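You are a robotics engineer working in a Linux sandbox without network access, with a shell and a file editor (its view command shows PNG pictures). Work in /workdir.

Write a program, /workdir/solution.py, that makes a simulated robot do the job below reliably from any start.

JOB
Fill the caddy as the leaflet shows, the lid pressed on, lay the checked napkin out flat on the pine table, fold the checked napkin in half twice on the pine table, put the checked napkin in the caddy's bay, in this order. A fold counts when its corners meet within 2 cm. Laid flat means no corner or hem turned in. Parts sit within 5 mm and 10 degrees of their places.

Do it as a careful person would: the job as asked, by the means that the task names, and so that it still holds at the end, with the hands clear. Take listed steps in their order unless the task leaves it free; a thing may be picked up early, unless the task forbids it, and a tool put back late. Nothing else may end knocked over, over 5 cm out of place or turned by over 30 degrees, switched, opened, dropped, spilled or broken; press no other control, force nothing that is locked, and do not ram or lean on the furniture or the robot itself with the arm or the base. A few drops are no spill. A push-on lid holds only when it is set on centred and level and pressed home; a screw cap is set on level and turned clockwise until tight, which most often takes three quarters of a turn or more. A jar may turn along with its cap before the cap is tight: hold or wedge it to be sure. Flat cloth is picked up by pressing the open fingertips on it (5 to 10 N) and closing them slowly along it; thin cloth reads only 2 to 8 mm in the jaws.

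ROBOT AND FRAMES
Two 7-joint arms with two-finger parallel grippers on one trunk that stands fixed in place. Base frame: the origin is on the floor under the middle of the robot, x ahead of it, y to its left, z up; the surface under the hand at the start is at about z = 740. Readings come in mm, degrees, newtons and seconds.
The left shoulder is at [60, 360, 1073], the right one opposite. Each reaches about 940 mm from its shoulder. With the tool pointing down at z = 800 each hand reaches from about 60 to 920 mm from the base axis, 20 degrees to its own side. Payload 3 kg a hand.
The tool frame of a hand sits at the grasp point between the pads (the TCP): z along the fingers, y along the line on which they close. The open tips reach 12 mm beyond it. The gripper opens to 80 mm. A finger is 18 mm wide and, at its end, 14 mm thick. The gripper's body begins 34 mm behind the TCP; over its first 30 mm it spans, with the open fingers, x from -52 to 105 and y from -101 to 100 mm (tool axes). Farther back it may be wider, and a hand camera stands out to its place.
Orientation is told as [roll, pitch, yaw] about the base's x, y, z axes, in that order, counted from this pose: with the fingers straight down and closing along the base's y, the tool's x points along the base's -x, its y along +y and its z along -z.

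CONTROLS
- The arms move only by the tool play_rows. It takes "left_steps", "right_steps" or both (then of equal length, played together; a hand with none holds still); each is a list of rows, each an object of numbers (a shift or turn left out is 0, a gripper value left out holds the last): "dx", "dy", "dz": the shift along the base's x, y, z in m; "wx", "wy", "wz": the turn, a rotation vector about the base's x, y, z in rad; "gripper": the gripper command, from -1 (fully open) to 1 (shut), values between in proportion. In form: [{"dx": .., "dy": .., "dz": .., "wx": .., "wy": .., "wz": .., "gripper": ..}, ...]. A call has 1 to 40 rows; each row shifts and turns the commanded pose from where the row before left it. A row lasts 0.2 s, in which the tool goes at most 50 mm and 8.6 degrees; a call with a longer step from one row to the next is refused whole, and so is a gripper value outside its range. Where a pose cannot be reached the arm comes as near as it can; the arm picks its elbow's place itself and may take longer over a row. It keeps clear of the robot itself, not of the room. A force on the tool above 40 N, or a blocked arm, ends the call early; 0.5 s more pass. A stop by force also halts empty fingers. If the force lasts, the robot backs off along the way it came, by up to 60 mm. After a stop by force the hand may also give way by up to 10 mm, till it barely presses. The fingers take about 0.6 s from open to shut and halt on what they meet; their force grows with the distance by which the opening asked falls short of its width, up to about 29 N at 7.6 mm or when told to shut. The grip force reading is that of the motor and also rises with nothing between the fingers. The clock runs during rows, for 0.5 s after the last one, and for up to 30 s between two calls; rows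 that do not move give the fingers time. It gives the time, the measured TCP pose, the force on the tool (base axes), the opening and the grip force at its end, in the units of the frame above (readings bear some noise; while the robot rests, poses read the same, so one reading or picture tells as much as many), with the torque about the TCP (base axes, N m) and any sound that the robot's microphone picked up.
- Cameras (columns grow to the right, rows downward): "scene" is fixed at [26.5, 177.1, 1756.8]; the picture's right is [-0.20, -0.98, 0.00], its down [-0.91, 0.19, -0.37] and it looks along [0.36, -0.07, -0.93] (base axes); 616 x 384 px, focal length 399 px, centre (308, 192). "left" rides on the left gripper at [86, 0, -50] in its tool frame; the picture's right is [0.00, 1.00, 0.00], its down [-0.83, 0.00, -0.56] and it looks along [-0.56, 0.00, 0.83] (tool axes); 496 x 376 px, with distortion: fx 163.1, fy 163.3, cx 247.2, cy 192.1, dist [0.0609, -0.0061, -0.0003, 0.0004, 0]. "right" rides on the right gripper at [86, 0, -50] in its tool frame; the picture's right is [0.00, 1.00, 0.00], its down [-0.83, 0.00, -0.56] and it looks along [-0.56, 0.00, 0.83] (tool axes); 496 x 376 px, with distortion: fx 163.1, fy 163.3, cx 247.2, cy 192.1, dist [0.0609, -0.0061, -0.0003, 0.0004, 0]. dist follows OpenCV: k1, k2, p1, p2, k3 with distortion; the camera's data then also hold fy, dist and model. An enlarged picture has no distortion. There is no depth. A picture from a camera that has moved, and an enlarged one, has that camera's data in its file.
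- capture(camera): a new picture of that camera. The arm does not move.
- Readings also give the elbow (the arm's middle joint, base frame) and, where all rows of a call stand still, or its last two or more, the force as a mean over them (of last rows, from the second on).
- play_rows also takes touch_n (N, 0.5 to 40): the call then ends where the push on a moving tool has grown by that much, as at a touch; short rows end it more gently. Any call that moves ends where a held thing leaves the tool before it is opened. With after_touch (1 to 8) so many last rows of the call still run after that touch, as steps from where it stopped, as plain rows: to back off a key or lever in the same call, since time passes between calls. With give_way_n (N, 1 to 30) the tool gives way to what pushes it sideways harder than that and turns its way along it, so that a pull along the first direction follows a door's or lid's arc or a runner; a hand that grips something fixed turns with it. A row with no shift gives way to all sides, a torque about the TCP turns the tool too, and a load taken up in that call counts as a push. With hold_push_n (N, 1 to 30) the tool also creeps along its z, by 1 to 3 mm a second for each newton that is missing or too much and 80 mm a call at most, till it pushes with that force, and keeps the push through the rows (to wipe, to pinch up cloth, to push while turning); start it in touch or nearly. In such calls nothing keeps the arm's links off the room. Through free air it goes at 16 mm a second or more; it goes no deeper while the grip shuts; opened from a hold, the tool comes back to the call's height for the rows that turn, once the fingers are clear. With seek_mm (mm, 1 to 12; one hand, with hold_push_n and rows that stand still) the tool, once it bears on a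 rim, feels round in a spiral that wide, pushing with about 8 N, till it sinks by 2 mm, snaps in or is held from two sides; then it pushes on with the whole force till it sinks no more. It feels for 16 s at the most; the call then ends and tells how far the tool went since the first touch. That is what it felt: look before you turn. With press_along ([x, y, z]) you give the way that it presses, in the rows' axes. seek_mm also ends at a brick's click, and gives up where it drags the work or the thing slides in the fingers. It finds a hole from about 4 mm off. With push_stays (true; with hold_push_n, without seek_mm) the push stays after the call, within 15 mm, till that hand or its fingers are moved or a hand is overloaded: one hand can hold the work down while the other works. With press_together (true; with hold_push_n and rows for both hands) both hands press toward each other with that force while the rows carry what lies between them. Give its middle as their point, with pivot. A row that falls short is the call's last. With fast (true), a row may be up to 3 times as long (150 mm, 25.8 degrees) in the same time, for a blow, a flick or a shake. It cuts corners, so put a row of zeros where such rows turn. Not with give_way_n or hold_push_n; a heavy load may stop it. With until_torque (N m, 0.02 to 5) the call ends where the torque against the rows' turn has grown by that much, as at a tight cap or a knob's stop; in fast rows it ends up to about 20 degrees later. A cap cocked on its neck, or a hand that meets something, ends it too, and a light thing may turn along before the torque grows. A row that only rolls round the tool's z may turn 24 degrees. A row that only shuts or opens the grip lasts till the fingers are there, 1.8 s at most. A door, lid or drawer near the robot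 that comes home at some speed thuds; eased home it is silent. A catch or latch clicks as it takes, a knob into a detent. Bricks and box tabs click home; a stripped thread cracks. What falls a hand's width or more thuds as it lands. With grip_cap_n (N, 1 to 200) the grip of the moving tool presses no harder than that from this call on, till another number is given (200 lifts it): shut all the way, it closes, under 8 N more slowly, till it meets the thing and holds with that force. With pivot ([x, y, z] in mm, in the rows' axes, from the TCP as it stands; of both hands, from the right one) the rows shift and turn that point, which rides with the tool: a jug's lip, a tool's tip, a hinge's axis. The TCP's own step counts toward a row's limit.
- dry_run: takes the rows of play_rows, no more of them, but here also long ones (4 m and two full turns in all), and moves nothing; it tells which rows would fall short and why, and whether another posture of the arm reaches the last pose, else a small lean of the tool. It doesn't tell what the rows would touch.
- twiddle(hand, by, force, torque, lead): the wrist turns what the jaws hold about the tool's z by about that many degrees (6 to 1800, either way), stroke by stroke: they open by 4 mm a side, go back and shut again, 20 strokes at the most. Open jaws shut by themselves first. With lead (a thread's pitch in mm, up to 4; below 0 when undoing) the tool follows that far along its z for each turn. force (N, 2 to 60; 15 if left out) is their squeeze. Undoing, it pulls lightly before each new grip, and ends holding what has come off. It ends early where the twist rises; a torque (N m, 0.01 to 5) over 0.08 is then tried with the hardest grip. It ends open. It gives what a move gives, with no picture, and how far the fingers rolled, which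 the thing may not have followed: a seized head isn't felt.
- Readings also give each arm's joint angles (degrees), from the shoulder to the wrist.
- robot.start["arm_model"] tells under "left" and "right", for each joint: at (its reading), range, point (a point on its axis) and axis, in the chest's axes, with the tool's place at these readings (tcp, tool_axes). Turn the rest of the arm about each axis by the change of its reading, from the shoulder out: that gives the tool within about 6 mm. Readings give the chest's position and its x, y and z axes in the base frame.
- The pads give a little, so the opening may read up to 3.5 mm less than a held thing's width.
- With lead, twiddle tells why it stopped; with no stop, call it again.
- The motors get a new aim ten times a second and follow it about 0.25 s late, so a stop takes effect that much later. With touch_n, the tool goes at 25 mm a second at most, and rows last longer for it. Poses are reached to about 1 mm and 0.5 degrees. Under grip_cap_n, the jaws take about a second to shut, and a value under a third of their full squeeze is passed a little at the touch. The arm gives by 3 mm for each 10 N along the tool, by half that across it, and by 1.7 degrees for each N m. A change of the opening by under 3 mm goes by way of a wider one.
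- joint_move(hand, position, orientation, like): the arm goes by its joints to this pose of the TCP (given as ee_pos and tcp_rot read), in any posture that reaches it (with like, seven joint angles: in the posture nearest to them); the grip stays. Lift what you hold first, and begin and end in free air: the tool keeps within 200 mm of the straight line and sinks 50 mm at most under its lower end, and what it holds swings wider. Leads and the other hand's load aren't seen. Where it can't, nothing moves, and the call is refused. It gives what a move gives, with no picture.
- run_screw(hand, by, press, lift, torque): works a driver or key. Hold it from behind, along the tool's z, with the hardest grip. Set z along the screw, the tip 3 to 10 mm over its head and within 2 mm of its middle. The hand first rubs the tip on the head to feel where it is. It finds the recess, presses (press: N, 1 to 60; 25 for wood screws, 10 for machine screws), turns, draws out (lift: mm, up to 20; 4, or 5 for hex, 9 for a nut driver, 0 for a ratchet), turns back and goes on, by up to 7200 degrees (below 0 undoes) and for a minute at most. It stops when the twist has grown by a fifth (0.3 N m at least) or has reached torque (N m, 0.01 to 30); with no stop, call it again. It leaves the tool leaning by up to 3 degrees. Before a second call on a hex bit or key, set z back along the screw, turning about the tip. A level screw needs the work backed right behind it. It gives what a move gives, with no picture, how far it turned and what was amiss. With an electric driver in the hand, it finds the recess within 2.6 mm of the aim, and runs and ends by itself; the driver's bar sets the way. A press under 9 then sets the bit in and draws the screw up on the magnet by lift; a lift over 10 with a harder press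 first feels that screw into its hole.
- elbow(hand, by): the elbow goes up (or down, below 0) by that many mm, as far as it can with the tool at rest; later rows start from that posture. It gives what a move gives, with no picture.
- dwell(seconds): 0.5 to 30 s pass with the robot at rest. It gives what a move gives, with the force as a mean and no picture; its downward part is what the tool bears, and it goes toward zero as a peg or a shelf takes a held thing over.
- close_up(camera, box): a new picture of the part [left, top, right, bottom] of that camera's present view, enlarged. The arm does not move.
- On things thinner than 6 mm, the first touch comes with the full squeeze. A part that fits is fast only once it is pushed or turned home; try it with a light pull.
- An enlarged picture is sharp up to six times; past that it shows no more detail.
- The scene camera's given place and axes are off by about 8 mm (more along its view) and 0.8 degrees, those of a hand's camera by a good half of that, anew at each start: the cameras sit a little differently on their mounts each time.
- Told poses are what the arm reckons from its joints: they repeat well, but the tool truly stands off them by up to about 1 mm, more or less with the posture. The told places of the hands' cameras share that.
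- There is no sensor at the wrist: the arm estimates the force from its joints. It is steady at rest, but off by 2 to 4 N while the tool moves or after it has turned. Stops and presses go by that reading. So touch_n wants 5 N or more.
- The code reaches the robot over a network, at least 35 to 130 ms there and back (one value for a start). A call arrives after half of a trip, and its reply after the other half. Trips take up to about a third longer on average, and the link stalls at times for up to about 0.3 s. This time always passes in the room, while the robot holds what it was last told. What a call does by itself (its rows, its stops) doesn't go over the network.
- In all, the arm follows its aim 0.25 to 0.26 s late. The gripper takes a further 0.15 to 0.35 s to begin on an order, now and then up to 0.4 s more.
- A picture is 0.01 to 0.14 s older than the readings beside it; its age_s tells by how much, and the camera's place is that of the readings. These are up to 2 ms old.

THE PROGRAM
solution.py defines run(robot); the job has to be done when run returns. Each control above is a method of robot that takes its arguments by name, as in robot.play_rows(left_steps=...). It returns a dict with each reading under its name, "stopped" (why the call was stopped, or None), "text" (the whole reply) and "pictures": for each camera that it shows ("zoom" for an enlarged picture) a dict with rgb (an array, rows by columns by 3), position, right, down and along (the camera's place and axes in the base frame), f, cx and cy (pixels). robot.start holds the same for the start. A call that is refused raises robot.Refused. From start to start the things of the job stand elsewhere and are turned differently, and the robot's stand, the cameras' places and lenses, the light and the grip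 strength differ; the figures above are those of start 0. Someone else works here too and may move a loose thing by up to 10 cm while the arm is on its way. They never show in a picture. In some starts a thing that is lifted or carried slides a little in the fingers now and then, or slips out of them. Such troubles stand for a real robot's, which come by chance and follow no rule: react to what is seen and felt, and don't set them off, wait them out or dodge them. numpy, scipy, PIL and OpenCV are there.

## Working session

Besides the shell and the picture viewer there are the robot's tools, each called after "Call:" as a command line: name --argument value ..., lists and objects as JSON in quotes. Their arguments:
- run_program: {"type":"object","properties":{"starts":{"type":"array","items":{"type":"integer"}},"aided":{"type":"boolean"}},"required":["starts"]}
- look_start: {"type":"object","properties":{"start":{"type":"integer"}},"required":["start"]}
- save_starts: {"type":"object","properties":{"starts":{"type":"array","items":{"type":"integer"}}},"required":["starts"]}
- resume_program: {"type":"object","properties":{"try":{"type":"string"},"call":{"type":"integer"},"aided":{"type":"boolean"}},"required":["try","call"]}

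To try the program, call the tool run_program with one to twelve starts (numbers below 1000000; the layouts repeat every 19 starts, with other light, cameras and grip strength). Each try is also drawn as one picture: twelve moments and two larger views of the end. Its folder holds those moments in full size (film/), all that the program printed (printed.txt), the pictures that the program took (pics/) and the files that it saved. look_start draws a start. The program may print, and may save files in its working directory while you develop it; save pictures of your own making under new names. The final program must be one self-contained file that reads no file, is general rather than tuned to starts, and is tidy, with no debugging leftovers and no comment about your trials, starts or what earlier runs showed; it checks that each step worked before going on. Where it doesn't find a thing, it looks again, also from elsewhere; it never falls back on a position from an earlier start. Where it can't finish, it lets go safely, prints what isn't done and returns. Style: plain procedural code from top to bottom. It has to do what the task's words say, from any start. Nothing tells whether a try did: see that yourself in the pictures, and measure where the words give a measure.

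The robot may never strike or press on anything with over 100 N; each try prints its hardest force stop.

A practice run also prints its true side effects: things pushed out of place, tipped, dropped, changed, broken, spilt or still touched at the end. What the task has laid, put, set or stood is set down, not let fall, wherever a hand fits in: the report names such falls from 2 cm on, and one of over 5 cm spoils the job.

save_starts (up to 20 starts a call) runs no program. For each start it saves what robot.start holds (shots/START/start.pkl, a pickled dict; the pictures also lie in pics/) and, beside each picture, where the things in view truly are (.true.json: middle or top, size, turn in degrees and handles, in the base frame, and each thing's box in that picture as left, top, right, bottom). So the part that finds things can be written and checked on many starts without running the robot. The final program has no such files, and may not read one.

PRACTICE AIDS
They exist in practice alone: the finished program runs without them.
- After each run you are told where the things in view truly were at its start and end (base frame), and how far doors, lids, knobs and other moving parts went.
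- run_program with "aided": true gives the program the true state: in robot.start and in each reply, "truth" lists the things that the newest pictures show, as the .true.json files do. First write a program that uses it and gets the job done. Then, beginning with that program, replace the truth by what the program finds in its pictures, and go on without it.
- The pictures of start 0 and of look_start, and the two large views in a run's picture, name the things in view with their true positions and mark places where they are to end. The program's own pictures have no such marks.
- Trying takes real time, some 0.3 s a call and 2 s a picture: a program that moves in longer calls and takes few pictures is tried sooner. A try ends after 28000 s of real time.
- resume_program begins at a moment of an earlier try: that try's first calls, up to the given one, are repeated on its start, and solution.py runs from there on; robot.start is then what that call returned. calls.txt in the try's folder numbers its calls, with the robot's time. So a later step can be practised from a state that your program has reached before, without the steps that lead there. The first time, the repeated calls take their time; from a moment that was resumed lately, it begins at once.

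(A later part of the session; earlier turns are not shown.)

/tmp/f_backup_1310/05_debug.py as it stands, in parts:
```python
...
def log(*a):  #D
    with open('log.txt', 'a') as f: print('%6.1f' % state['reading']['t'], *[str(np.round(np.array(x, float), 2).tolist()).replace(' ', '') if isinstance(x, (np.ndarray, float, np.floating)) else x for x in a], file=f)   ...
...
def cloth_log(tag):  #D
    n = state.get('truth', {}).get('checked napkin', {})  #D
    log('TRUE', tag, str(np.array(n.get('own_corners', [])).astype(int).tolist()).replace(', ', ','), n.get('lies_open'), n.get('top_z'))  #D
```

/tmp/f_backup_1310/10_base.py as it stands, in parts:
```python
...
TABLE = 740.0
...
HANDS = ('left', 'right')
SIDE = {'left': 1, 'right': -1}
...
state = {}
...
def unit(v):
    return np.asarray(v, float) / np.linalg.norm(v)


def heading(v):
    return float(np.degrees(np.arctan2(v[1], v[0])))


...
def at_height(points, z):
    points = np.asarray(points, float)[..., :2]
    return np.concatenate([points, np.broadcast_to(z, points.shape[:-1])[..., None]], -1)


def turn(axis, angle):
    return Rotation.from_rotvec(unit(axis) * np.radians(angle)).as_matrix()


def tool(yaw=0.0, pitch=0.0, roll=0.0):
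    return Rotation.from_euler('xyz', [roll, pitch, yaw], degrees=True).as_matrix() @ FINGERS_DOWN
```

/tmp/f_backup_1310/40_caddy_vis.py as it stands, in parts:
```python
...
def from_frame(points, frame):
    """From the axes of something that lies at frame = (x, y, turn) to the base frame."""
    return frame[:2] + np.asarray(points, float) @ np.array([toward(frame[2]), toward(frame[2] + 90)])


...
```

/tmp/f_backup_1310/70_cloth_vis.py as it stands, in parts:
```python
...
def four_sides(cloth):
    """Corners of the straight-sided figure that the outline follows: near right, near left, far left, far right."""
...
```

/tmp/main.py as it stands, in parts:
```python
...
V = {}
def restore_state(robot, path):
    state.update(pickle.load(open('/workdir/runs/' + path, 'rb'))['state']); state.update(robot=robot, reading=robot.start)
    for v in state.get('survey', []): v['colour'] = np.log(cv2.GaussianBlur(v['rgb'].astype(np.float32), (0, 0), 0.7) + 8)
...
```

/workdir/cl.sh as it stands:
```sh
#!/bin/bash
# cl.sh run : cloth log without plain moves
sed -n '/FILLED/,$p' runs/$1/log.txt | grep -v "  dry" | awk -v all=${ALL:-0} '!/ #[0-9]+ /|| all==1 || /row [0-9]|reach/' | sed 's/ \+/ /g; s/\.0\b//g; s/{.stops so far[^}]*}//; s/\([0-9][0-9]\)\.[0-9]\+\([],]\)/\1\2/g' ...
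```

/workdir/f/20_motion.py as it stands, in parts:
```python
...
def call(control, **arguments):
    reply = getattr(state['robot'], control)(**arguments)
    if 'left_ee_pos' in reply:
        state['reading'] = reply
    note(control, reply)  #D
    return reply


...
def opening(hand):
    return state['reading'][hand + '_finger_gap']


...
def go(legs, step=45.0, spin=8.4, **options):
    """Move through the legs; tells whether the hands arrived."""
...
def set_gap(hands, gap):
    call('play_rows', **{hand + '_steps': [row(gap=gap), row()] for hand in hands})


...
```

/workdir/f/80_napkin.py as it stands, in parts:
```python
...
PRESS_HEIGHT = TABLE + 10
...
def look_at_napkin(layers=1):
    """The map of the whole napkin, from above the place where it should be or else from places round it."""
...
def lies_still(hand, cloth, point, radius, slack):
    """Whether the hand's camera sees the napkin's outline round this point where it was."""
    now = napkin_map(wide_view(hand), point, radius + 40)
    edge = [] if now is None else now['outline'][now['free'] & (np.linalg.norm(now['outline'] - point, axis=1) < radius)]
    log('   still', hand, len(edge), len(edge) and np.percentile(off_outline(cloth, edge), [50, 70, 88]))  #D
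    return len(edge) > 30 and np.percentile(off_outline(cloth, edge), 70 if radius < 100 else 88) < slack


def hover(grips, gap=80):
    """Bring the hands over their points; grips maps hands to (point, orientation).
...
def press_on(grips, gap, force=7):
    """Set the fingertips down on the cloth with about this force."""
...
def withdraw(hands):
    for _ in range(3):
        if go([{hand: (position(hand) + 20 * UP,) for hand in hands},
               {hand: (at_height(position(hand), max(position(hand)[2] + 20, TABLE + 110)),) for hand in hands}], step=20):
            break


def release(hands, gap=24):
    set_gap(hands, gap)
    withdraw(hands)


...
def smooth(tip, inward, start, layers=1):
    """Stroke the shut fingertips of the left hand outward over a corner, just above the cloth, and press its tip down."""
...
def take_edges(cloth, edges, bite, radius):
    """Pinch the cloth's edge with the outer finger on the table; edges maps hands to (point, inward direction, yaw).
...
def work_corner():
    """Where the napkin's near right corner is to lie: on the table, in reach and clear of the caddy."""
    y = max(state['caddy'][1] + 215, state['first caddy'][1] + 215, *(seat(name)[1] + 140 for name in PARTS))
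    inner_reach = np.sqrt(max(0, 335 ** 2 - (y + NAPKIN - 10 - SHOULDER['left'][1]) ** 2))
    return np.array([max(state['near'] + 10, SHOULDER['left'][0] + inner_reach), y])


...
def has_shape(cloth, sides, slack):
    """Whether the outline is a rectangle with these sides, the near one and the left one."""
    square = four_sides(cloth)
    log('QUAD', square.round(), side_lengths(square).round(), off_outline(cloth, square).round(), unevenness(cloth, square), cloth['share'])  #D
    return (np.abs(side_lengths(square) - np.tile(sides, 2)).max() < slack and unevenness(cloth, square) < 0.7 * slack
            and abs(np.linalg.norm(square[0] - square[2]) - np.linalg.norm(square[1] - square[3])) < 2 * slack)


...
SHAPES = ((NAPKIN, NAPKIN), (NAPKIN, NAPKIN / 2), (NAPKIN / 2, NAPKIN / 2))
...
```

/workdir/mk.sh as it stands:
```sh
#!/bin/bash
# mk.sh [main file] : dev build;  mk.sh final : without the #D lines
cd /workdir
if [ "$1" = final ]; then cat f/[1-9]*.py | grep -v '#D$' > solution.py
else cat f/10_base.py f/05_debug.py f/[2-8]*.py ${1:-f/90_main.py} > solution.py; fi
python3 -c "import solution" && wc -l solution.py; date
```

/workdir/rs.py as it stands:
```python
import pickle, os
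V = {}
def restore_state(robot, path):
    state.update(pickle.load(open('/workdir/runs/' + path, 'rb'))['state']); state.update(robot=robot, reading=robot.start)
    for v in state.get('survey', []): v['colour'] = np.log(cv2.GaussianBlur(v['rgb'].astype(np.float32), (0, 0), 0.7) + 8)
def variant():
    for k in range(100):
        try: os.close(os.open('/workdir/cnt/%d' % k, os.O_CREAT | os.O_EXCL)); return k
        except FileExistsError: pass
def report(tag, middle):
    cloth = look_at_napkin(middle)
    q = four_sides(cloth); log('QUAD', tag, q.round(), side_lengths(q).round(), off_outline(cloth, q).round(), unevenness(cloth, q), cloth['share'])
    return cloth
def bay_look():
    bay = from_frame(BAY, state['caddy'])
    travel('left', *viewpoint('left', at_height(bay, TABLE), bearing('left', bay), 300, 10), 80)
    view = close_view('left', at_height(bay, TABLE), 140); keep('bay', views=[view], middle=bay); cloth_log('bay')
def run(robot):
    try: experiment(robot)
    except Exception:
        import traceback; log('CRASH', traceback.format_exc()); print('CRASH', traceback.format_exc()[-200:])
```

View /workdir/v/a.png

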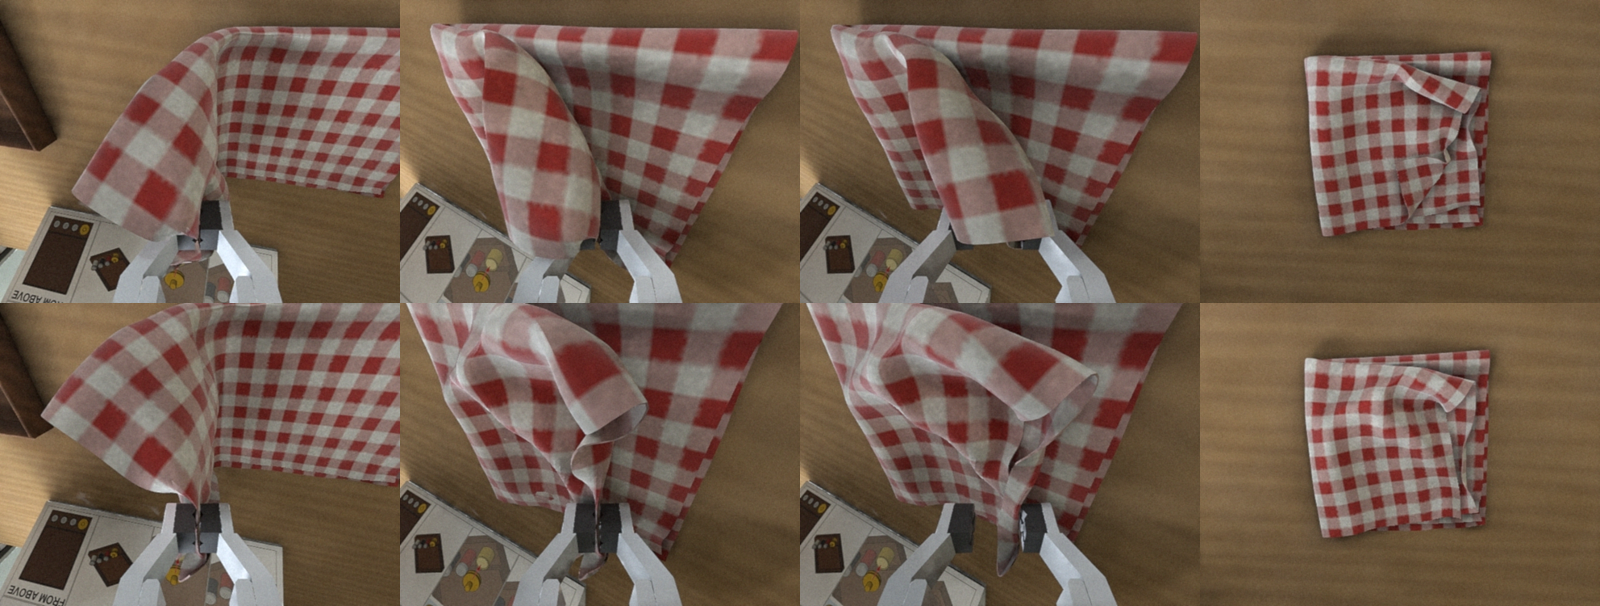

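```bash
cd /workdir && cat > x9.py <<'E'
def peek(tag):
    for h in HANDS: call('close_up', camera=h, box=[60, 60, 436, 345])
    cloth_log(tag); log(opening('left'), opening('right'))
def slide(cloth, start, end, offsets):
    def grips(frame):
        return {hand: (from_frame((offset, 0), frame), tool(frame[2] - 90 - 90 * SIDE[hand])) for hand, offset in offsets.items()}
    done = hover(grips(start)) and all(lies_still(hand, cloth, point, 110, 12) for hand, (point, _) in grips(start).items()) and press_on(grips(start), 80)
    for share in np.linspace(0, 1, 9)[1:]:
        frame = start + (end - start) * [share, share ** 2, share]
        leg = {hand: (at_height(point, PRESS_HEIGHT), turned) for hand, (point, turned) in grips(frame).items()}
        done = done and any(go([leg], step=8, spin=4) for _ in range(4))
    release(offsets, 80)
    return done
def turn_strip(cloth):
    strip = four_sides(cloth)
    start = np.append(strip.mean(0), heading(strip[1] + strip[2] - strip[0] - strip[3]))
    state['napkin'] = np.array([345 + 160, work_corner()[1] + 80])
    return slide(cloth, start, np.append(state['napkin'], 0), {'left': 120, 'right': -130})
def fold2(cloth):
    square, bite, edges, paths = four_sides(cloth), V['bite'], {}, {}
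    for hand, near, far, beside in (('left', 1, 2, 0), ('right', 0, 3, 1)):
        along, inset = unit(square[far] - square[near]), V['inset'] * unit(square[beside] - square[near])
        edges[hand] = (square[near] + inset, along, heading(along) - 90 * SIDE[hand])
        paths[hand] = (square[near] + inset + bite * along, square[far] + inset - (bite + V['back']) * along, along)
    def leg(share, height, lean, beyond=0):
        return {hand: (at_height(a + share * (b - a) + beyond * along, TABLE + height), turn((0, 1, 0), lean) @ tool(edges[hand][2])) for hand, (a, b, along) in paths.items()}
    log(take_edges(cloth, edges, bite, 50)); peek('pinched')
    log(go([leg(0.1, 64, 0), leg(0.4, 122, 0.4 * V['lean'])], step=20)); peek('hanging')
    log(go([leg(0.65, 115, V['lean']), leg(0.9, 68, V['lean']), leg(1, V['h'], V['lean'])], step=20)); peek('landed')
    set_gap(HANDS, 24); peek('opened')
    log(go([leg(1, 28, min(V['lean'], 8), 25), leg(1, 24, -8, 65)], step=12)); peek('swept')
    withdraw(HANDS)
    state['napkin'] = (square.mean(0) + square[2:].mean(0)) / 2
def experiment(robot):
    restore_state(robot, '036_start58/k13_look.pkl')
    V.update(bite=34, lean=20, h=38, back=10, inset=15)
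    log('FILLED', V)
    cloth = look_at_napkin(2)
    square = four_sides(cloth)
    smooth(square[3], 155, 50, 2)
    log(turn_strip(cloth))
    cloth = look_at_napkin(2); log('TURNED')
    fold2(cloth)
    cloth = look_at_napkin(4); has_shape(cloth, SHAPES[2], 17)
E
rm -f cnt/*; cat rs.py x9.py > /tmp/main.py; ./mk.sh /tmp/main.py
```

```text
1642 solution.py
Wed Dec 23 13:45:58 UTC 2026
```

Call:
resume_program --try "036_start58" --call 88 --aided true

```text
start 58: the program ran to its end; ended at 253 s after 75 calls; force stops 13, the hardest at 40 N; side effects: none; picture: runs/042_start58/film.png
truly, at the start (base frame, mm): supper caddy middle [545.0, -141.0, 755.0], turned -90.0 degrees; chili shaker middle [321.0, 58.0, 772.0], turned 103.0 degrees; salt shaker middle [382.0, -105.0, 784.0], turned 91.0 degrees; pepper shaker middle [314.0, -112.0, 772.0], turned -141.0 degrees; butter pot middle [313.0, -287.0, 766.0], turned 72.0 degrees; butter pot lid middle [403.0, -339.0, 753.0], turned -16.0 degrees; checked napkin middle [534.0, 210.0, 755.0], its own corners [[571.0, 241.0, 741.0], [617.0, 161.0, 756.0], [542.0, 89.0, 741.0], [450.0, 322.0, 741.0]], 33% lying open; pine table top [695.0, 150.0, 740.0], turned 90.0 degrees; caddy's bay top [545.0, -105.0, 746.0], turned 90.0 degrees; shaker board middle [369.0, -111.0, 746.0], turned -92.0 degrees
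truly, at the end (base frame, mm): supper caddy middle [545.0, -141.0, 755.0], turned -90.0 degrees; chili shaker middle [741.0, -199.0, 772.0], turned 103.0 degrees; salt shaker middle [382.0, -105.0, 784.0], turned 91.0 degrees; pepper shaker middle [314.0, -112.0, 772.0], turned -141.0 degrees; butter pot middle [313.0, -287.0, 766.0], turned 72.0 degrees; butter pot lid middle [403.0, -339.0, 753.0], turned -16.0 degrees; checked napkin middle [573.0, 151.0, 744.0], its own corners [[652.0, 72.0, 747.0], [636.0, 74.0, 756.0], [638.0, 70.0, 756.0], [651.0, 76.0, 747.0]], 25% lying open; pine table top [695.0, 150.0, 740.0], turned 90.0 degrees; caddy's bay top [545.0, -105.0, 746.0], turned 90.0 degrees; caddy leaflet middle [917.0, 128.0, 873.0], turned -91.0 degrees
```

```bash
cd /workdir && for r in 042; do W=200 ./cl.sh ${r}_start58 | grep -v press; done; cat > hp.py <<'E'
from PIL import Image
import glob,sys
runs=sys.argv[1].split(','); ks=list(map(int,sys.argv[2:]))
n=len(runs)*len(ks); cols=min(4,n)
o=Image.new('RGB',(400*cols,303*-(-n//cols))); i=0
for run in runs:
    fs=sorted(glob.glob('runs/%s*/pics/*.png'%run))
    for k in ks: o.paste(Image.open(fs[k]).resize((400,303)),(i%cols*400,i//cols*303)); i+=1
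o.save('v/a.png')
E
python3 hp.py 042 -11 -9 -7 -5 -3 -1 -12 -8
```

```text
 146.7 FILLED {'bite': 34, 'lean': 20, 'h': 38, 'back': 10, 'inset': 15}
 147.7 TRUE look [[665,406,748],[680,88,741],[667,90,756],[661,402,747]] 0.49 756
 162.6 still left 382 [1.41,2,3]
 162.6 still right 373 [3,3.61,4.47]
 176.5 #103 L[637,293,753][0.1,0.2,-139] F[1.3,2,7.1] g80 j6,37,0 R[447,132,753][0,-0.4,39] F[0.9,-0.1,1.4] g80 j44,42,7 row 4 (left hand): force passed its limit at 40 N (the readings are from after 
 186.7 True
 187.5 #111 R[370,152,870][0.4,0.4,0.2] F[0.6,1.6,-1.9] g80 j57,24,0 {'right hand out of reach, approached as far as the arm can': 'row 1 (row 1: the arm would meet the other arm; short by 29 mm and 0
 188.3 #112 {'right hand out of reach, approached as far as the arm can': 'row 1 (row 1: the arm would meet the other arm; short by 43 mm and 0 degrees)', 'stops so far': '3, the hardest at 40 N'}
 188.3 joint move right [400,-540,1050]
 197.6 TRUE look [[654,71,748],[335,78,741],[337,80,753],[650,74,747]] 0.5 754
 197.6 TURNED
 206.7 still left 108 [0,1,1]
 206.7 still right 116 [1,1,2]
 212.6 #125 L[345,222,753][1.5,-0.1,-91] F[-2.7,1.8,15] g39 j28,18,-4 R[347,95,753][-1.9,0,88] F[-0.3,0.7,0] g38.2 j31,36,22 row 2 (left hand): force passed its limit at 40 N (the readings are from af
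 216.3 #128 L[351,221,753][1.6,0,-91] F[-0.7,-0.8,3.2] g30.8 j28,18,-4 R[353,96,753][-1.9,0,88] F[-0.2,-1,0.5] g30.2 j31,36,22 row 1 (left hand): force passed its limit at 40 N (the readings are from 
 217.8 #129 L[351,221,754][2,-0.1,-91] F[-0.8,-1.4,0.5] g22.6 j29,18,-5 R[353,96,753][-2.4,0,88] F[-0.1,0.8,2.4] g23.2 j32,36,21 row 2 (left hand): force passed its limit at 40 N (the readings are fro
 220.5 #131 L[355,221,754][2.2,-0.2,-91] F[-0.8,0.3,3.2] g17.2 j28,18,-5 R[358,97,753][-2.7,-0.1,88] F[0.1,-0.1,1.7] g15.2 j32,36,21 row 2 (left hand): force passed its limit at 40 N (the readings are
 222.4 #132 L[355,220,754][2.5,-0.5,-90] F[1.3,-1.2,4.1] g15.6 j28,18,-4 row 2 (left hand): force passed its limit at 40 N (the readings are from after the stop) 
 223.6 #133 row 2 (left hand): force passed its limit at 40 N (the readings are from after the stop) 
 224.7 #134 L[359,219,753][2.4,-0.6,-91] F[-1.9,-0.4,2.9] g3.2 j27,18,-4 R[361,98,753][-2.8,-0.1,88] F[-0.9,0.1,0.1] g5.4 j32,37,21 row 2 (left hand): force passed its limit at 40 N (the readings are 
 226 #135 L[360,219,754][2.5,-0.9,-91] F[1.3,-1,3.3] g15.8 j26,18,-3 R[361,99,754][-2.8,-0.1,88] F[0.3,-0.8,1.5] g6.8 j32,37,21 row 2 (left hand): force passed its limit at 40 N (the readings are from
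 227.5 #136 L[361,218,753][2.9,-1.2,-91] F[-0.1,0.3,1.8] g7.2 j26,19,-3 row 2 (left hand): force passed its limit at 40 N (the readings are from after the stop) 
 228.9 #137 L[365,218,753][2.9,-1.2,-91] F[-1.7,2.6,7.7] g2.4 j25,19,-3 R[365,100,754][-2.8,-0.1,88] F[0.6,0.6,0.6] g3.6 j31,37,21 row 2 (left hand): force passed its limit at 40 N (the readings are f
 230.3 #138 L[365,218,754][2.9,-1.3,-91] F[0,0.3,3] g2.4 j25,19,-3 row 2 (left hand): force passed its limit at 40 N (the readings are from after the stop) 
 231.6 #139 row 2 (left hand): force passed its limit at 40 N (the readings are from after the stop) 
 232.8 pinch 2.4 3.6
 232.8 True
 232.8 TRUE pinched [[652,73,748],[364,85,757],[363,82,761],[649,76,746]] 0.46 771
 232.8 2.4 3.6
 235.4 True
 235.4 TRUE hanging [[652,73,748],[462,74,848],[461,72,852],[649,76,746]] 0.32 864
 235.4 2.4 3.6
 239.1 True
 239.1 TRUE landed [[653,72,747],[605,70,766],[605,68,769],[651,76,746]] 0.25 779
 239.1 2.4 3.6
 240.7 TRUE opened [[653,72,747],[598,83,764],[598,82,771],[651,77,746]] 0.25 779
 240.7 23.6 23.6
 243 True
 243 TRUE swept [[652,72,747],[636,74,756],[638,70,756],[651,76,747]] 0.25 764
 243 23.6 23.6
 252.4 TRUE look [[652,72,747],[636,74,756],[638,70,756],[651,76,747]] 0.25 764
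 252.4 QUAD [[492,72],[495,235],[655,231],[652,72]] [163,160,159,159] [3,2,3,1] 2.68 0.25
```

View /workdir/v/a.png

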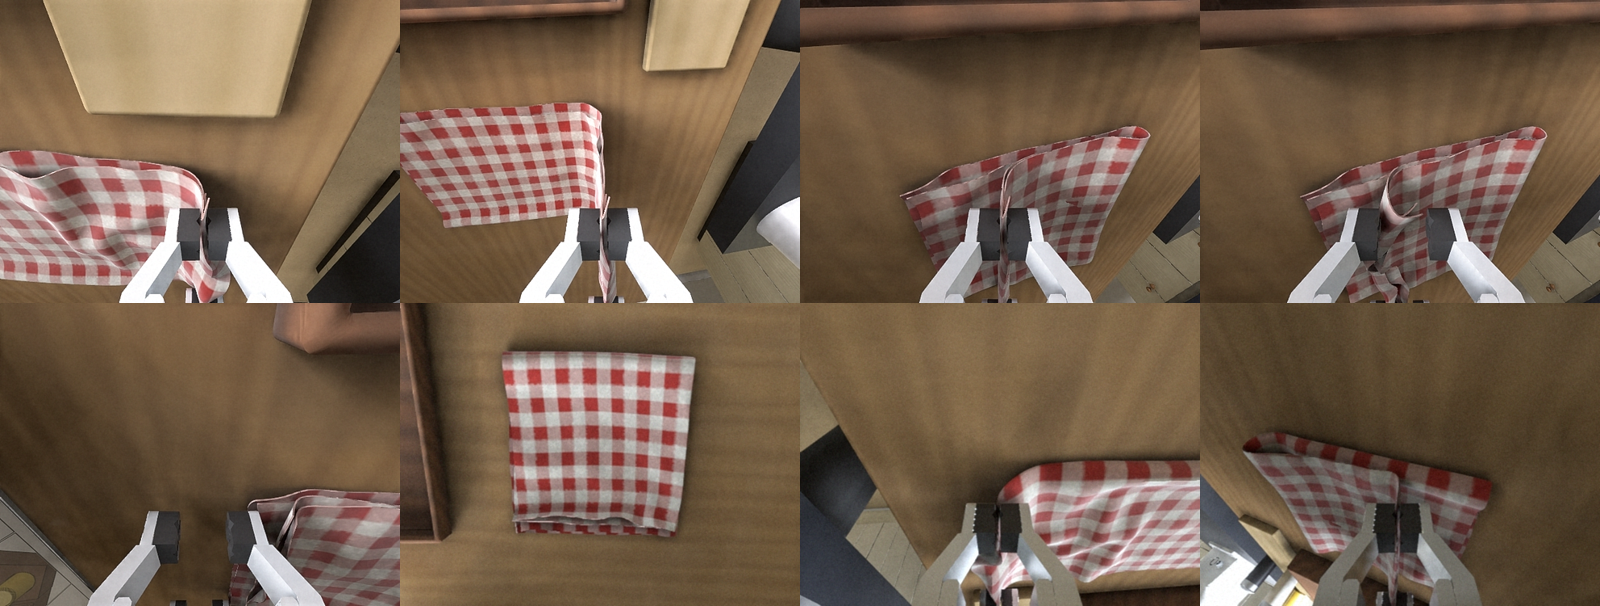

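```bash
cd /workdir && W=215 ALL=1 ./cl.sh 042_start58 | awk '$1>=163 && $1<=219' | cut -c1-200; grep -n "197\.[0-9]\|198\." runs/042_start58/calls.txt; ls runs/042_start58/*.pkl; grep -l hold_push src/*.py | head
```

```text
 165 #96 L[588,364,763][0.1,0,-87] F[0.4,-0.9,1.8] g80 j11,31,-10 R[599,114,764][0,-0.1,92] F[-0.8,0.5,-0.2] g80 j27,56,17 
 167.2 #97 L[588,363,753][0.1,0,-87] F[-0.3,-0.5,7.3] g80 j10,32,-9 R[599,114,753][-0.1,-0.2,92] F[0.1,-0.2,6.6] g80 j27,57,17 
 167.2 press 1.5 0.2
 168.7 #98 
 168.7 press -0.6 -0.6
 170.3 #99 L[601,361,753][0,0,-98] F[-3.5,0.2,17] g80 j9,33,-8 R[564,115,753][0,0.2,81] F[2.6,-1.8,12] g80 j30,52,15 
 171.9 #100 L[614,352,753][0.1,0.2,-110] F[-3.8,4.6,26] g80 j8,35,-6 R[526,117,753][-0.1,-0.3,69] F[6.3,-1.4,19] g79.6 j33,48,13 
 173.5 #101 L[626,334,753][0,0.2,-122] F[-1.7,5.7,29] g80 j7,36,-3 R[492,122,753][-0.1,-0.4,57] F[6.6,-0.2,25] g79.6 j37,45,10 
 175.2 #102 L[633,308,753][0,0.5,-133] F[-0.2,9,32] g80 j6,36,-1 R[459,128,753][0,-0.1,46] F[6.6,-4.1,35] g80 j41,43,8 
 176.5 #103 L[637,293,753][0.1,0.2,-139] F[1.3,2,7.1] g80 j6,37,0 R[447,132,753][0,-0.4,39] F[0.9,-0.1,1.4] g80 j44,42,7 row 4 (left hand): force passed its limit at 40 N (the readings are from after 
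 177.7 #104 L[638,278,753][0,0.2,-145] F[0.6,4.1,11] g80 j6,37,1 R[431,136,753][0,-0.2,34] F[4.8,0.4,9.4] g80 j46,41,6 
 179.3 #105 L[638,240,753][0,0.1,-156] F[0.9,6.9,16] g80 j7,38,4 R[408,142,753][-0.1,-0.3,22] F[5.2,0.8,14] g80 j50,40,4 
 181.2 #106 L[634,199,753][0,0.3,-168] F[1.3,7.2,25] g80 j8,39,6 R[390,149,753][-0.1,0.1,11] F[5.3,-2.1,21] g79.8 j54,40,2 
 183 #107 L[626,154,753][0.1,0,-179] F[3.5,9.5,30] g80 j11,40,8 R[375,154,753][0,-0.2,0.3] F[7.6,-1,28] g80 j58,39,0 
 184 #108 
 185.7 #109 L[620,152,834][-0.4,-0.6,179] F[-0.5,0.8,0.7] g80 j8,29,11 R[370,151,835][0.4,0.4,0.1] F[0.7,2.5,-1.9] g80 j57,28,0 
 186.7 #110 L[620,152,854][-0.4,-0.6,179] F[-0.2,0.8,1.9] g80 j8,27,12 R[369,151,855][0.4,0.4,0.1] F[-0.5,1.3,-0.6] g80 j57,26,0 
 186.7 True
 187.5 #111 R[370,152,870][0.4,0.4,0.2] F[0.6,1.6,-1.9] g80 j57,24,0 {'right hand out of reach, approached as far as the arm can': 'row 1 (row 1: the arm would meet the other arm; short by 29 mm and 0
 188.3 #112 {'right hand out of reach, approached as far as the arm can': 'row 1 (row 1: the arm would meet the other arm; short by 43 mm and 0 degrees)', 'stops so far': '3, the hardest at 40 N'}
 188.3 joint move right [400,-540,1050]
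 191.7 #113 R[399,-540,1049][0.2,0,-10] F[0.9,2.3,-0.2] g80 j-27,-27,0 
 192.5 #114 
 197.6 #115 L[538,154,1040][0.4,14,0.1] F[-2.6,-4.2,0.9] g80 j23,5,-1 
 197.6 TRUE look [[654,71,748],[335,78,741],[337,80,753],[650,74,747]] 0.5 754
 197.6 TURNED
 201.5 #118 L[437,175,819][2,-0.2,-91] F[-1,2.7,2.2] g80 j28,10,-2 
 202.7 #119 L[341,221,804][2.1,-0.2,-91] F[1.3,-1,0.4] g80 j29,3,-4 
 206.7 #120 R[345,94,820][-1.7,0,88] F[0.2,0.2,0.4] g80 j26,27,29 
 206.7 still left 108 [0,1,1]
 206.7 still right 116 [1,1,2]
 209 #123 L[342,222,763][1.9,-0.1,-91] F[0.3,1,1.2] g45.8 j30,15,-5 R[346,94,763][-2.2,-0.1,88] F[-0.7,0,0.5] g46 j31,34,23 
 211.2 #124 L[341,221,753][1.5,-0.2,-91] F[-0.8,-0.8,14] g45.8 j29,18,-4 R[345,94,753][-1.9,-0.1,88] F[-0.5,-2.9,6.9] g46 j31,36,22 
 211.2 press -6.2 0.6
 212.6 #125 L[345,222,753][1.5,-0.1,-91] F[-2.7,1.8,15] g39 j28,18,-4 R[347,95,753][-1.9,0,88] F[-0.3,0.7,0] g38.2 j31,36,22 row 2 (left hand): force passed its limit at 40 N (the readings are from af
 213.6 #126 
 215.3 #127 L[348,221,753][1.5,0,-91] F[-1.4,0.4,3.1] g30.8 j28,18,-4 R[351,95,753][-2.1,-0.1,88] F[-2,-1.1,8.5] g30.4 j31,36,22 
 216.3 #128 L[351,221,753][1.6,0,-91] F[-0.7,-0.8,3.2] g30.8 j28,18,-4 R[353,96,753][-1.9,0,88] F[-0.2,-1,0.5] g30.2 j31,36,22 row 1 (left hand): force passed its limit at 40 N (the readings are from 
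 217.8 #129 L[351,221,754][2,-0.1,-91] F[-0.8,-1.4,0.5] g22.6 j29,18,-5 R[353,96,753][-2.4,0,88] F[-0.1,0.8,2.4] g23.2 j32,36,21 row 2 (left hand): force passed its limit at 40 N (the readings are fro
 218.8 #130 L[351,221,753][2.1,-0.1,-91] F[-2.8,3.2,12] g22.6 j29,18,-5 
119:119 197.6 s play_rows
120:120 197.7 s close_up
121:121 198.1 s close_up
runs/042_start58/k14_look.pkl
runs/042_start58/k15_look.pkl
runs/042_start58/k16_look.pkl
src/e1.py
src/e2.py
src/lib.py
```

```bash
cd /workdir; ls; wc -l f/*; cat mk.sh; cat rs.py; cat x9.py
```

```text
b.sh
cl.sh
cnt
dev.py
ed.py
f
hp.py
ids.py
kin.py
lg.sh
looks.py
m.py
mk.sh
mm.py
pics
pp.py
rs.py
runs
sh.sh
sheet.py
shots
solution.py
src
start0
t1.py
t10.py
t11.py
t12.py
t13.py
t14.py
t15.py
t16.py
t17.py
t18.py
t19.py
t2.py
t20.py
t21.py
t22.py
t3.py
t4.py
t5.py
t6.py
t7.py
t8.py
t9.py
util.py
v
x1.py
x2.py
x3.py
x4.py
x5.py
x6.py
x7.py
x8.py
x9.py
   20 f/05_debug.py
   54 f/10_base.py
  157 f/20_motion.py
  115 f/30_cam.py
   97 f/40_caddy_vis.py
  169 f/50_parts_vis.py
  374 f/60_fill.py
  143 f/70_cloth_vis.py
  442 f/80_napkin.py
    6 f/85_begin.py
   24 f/90_main.py
 1601 total
#!/bin/bash
# mk.sh [main file] : dev build;  mk.sh final : without the #D lines
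cd /workdir
if [ "$1" = final ]; then cat f/[1-9]*.py | grep -v '#D$' > solution.py
else cat f/10_base.py f/05_debug.py f/[2-8]*.py ${1:-f/90_main.py} > solution.py; fi
python3 -c "import solution" && wc -l solution.py; date
import pickle, os
V = {}
def restore_state(robot, path):
    state.update(pickle.load(open('/workdir/runs/' + path, 'rb'))['state']); state.update(robot=robot, reading=robot.start)
    for v in state.get('survey', []): v['colour'] = np.log(cv2.GaussianBlur(v['rgb'].astype(np.float32), (0, 0), 0.7) + 8)
def variant():
    for k in range(100):
        try: os.close(os.open('/workdir/cnt/%d' % k, os.O_CREAT | os.O_EXCL)); return k
        except FileExistsError: pass
def report(tag, middle):
    cloth = look_at_napkin(middle)
    q = four_sides(cloth); log('QUAD', tag, q.round(), side_lengths(q).round(), off_outline(cloth, q).round(), unevenness(cloth, q), cloth['share'])
    return cloth
def bay_look():
    bay = from_frame(BAY, state['caddy'])
    travel('left', *viewpoint('left', at_height(bay, TABLE), bearing('left', bay), 300, 10), 80)
    view = close_view('left', at_height(bay, TABLE), 140); keep('bay', views=[view], middle=bay); cloth_log('bay')
def run(robot):
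    try: experiment(robot)
    except Exception:
        import traceback; log('CRASH', traceback.format_exc()); print('CRASH', traceback.format_exc()[-200:])
def peek(tag):
    for h in HANDS: call('close_up', camera=h, box=[60, 60, 436, 345])
    cloth_log(tag); log(opening('left'), opening('right'))
def slide(cloth, start, end, offsets):
    def grips(frame):
        return {hand: (from_frame((offset, 0), frame), tool(frame[2] - 90 - 90 * SIDE[hand])) for hand, offset in offsets.items()}
    done = hover(grips(start)) and all(lies_still(hand, cloth, point, 110, 12) for hand, (point, _) in grips(start).items()) and press_on(grips(start), 80)
    for share in np.linspace(0, 1, 9)[1:]:
        frame = start + (end - start) * [share, share ** 2, share]
        leg = {hand: (at_height(point, PRESS_HEIGHT), turned) for hand, (point, turned) in grips(frame).items()}
        done = done and any(go([leg], step=8, spin=4) for _ in range(4))
    release(offsets, 80)
    return done
def turn_strip(cloth):
    strip = four_sides(cloth)
    start = np.append(strip.mean(0), heading(strip[1] + strip[2] - strip[0] - strip[3]))
    state['napkin'] = np.array([345 + 160, work_corner()[1] + 80])
    return slide(cloth, start, np.append(state['napkin'], 0), {'left': 120, 'right': -130})
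def fold2(cloth):
    square, bite, edges, paths = four_sides(cloth), V['bite'], {}, {}
    for hand, near, far, beside in (('left', 1, 2, 0), ('right', 0, 3, 1)):
        along, inset = unit(square[far] - square[near]), V['inset'] * unit(square[beside] - square[near])
        edges[hand] = (square[near] + inset, along, heading(along) - 90 * SIDE[hand])
        paths[hand] = (square[near] + inset + bite * along, square[far] + inset - (bite + V['back']) * along, along)
    def leg(share, height, lean, beyond=0):
        return {hand: (at_height(a + share * (b - a) + beyond * along, TABLE + height), turn((0, 1, 0), lean) @ tool(edges[hand][2])) for hand, (a, b, along) in paths.items()}
    log(take_edges(cloth, edges, bite, 50)); peek('pinched')
    log(go([leg(0.1, 64, 0), leg(0.4, 122, 0.4 * V['lean'])], step=20)); peek('hanging')
    log(go([leg(0.65, 115, V['lean']), leg(0.9, 68, V['lean']), leg(1, V['h'], V['lean'])], step=20)); peek('landed')
    set_gap(HANDS, 24); peek('opened')
    log(go([leg(1, 28, min(V['lean'], 8), 25), leg(1, 24, -8, 65)], step=12)); peek('swept')
    withdraw(HANDS)
    state['napkin'] = (square.mean(0) + square[2:].mean(0)) / 2
def experiment(robot):
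    restore_state(robot, '036_start58/k13_look.pkl')
    V.update(bite=34, lean=20, h=38, back=10, inset=15)
    log('FILLED', V)
    cloth = look_at_napkin(2)
    square = four_sides(cloth)
    smooth(square[3], 155, 50, 2)
    log(turn_strip(cloth))
    cloth = look_at_napkin(2); log('TURNED')
    fold2(cloth)
    cloth = look_at_napkin(4); has_shape(cloth, SHAPES[2], 17)
```

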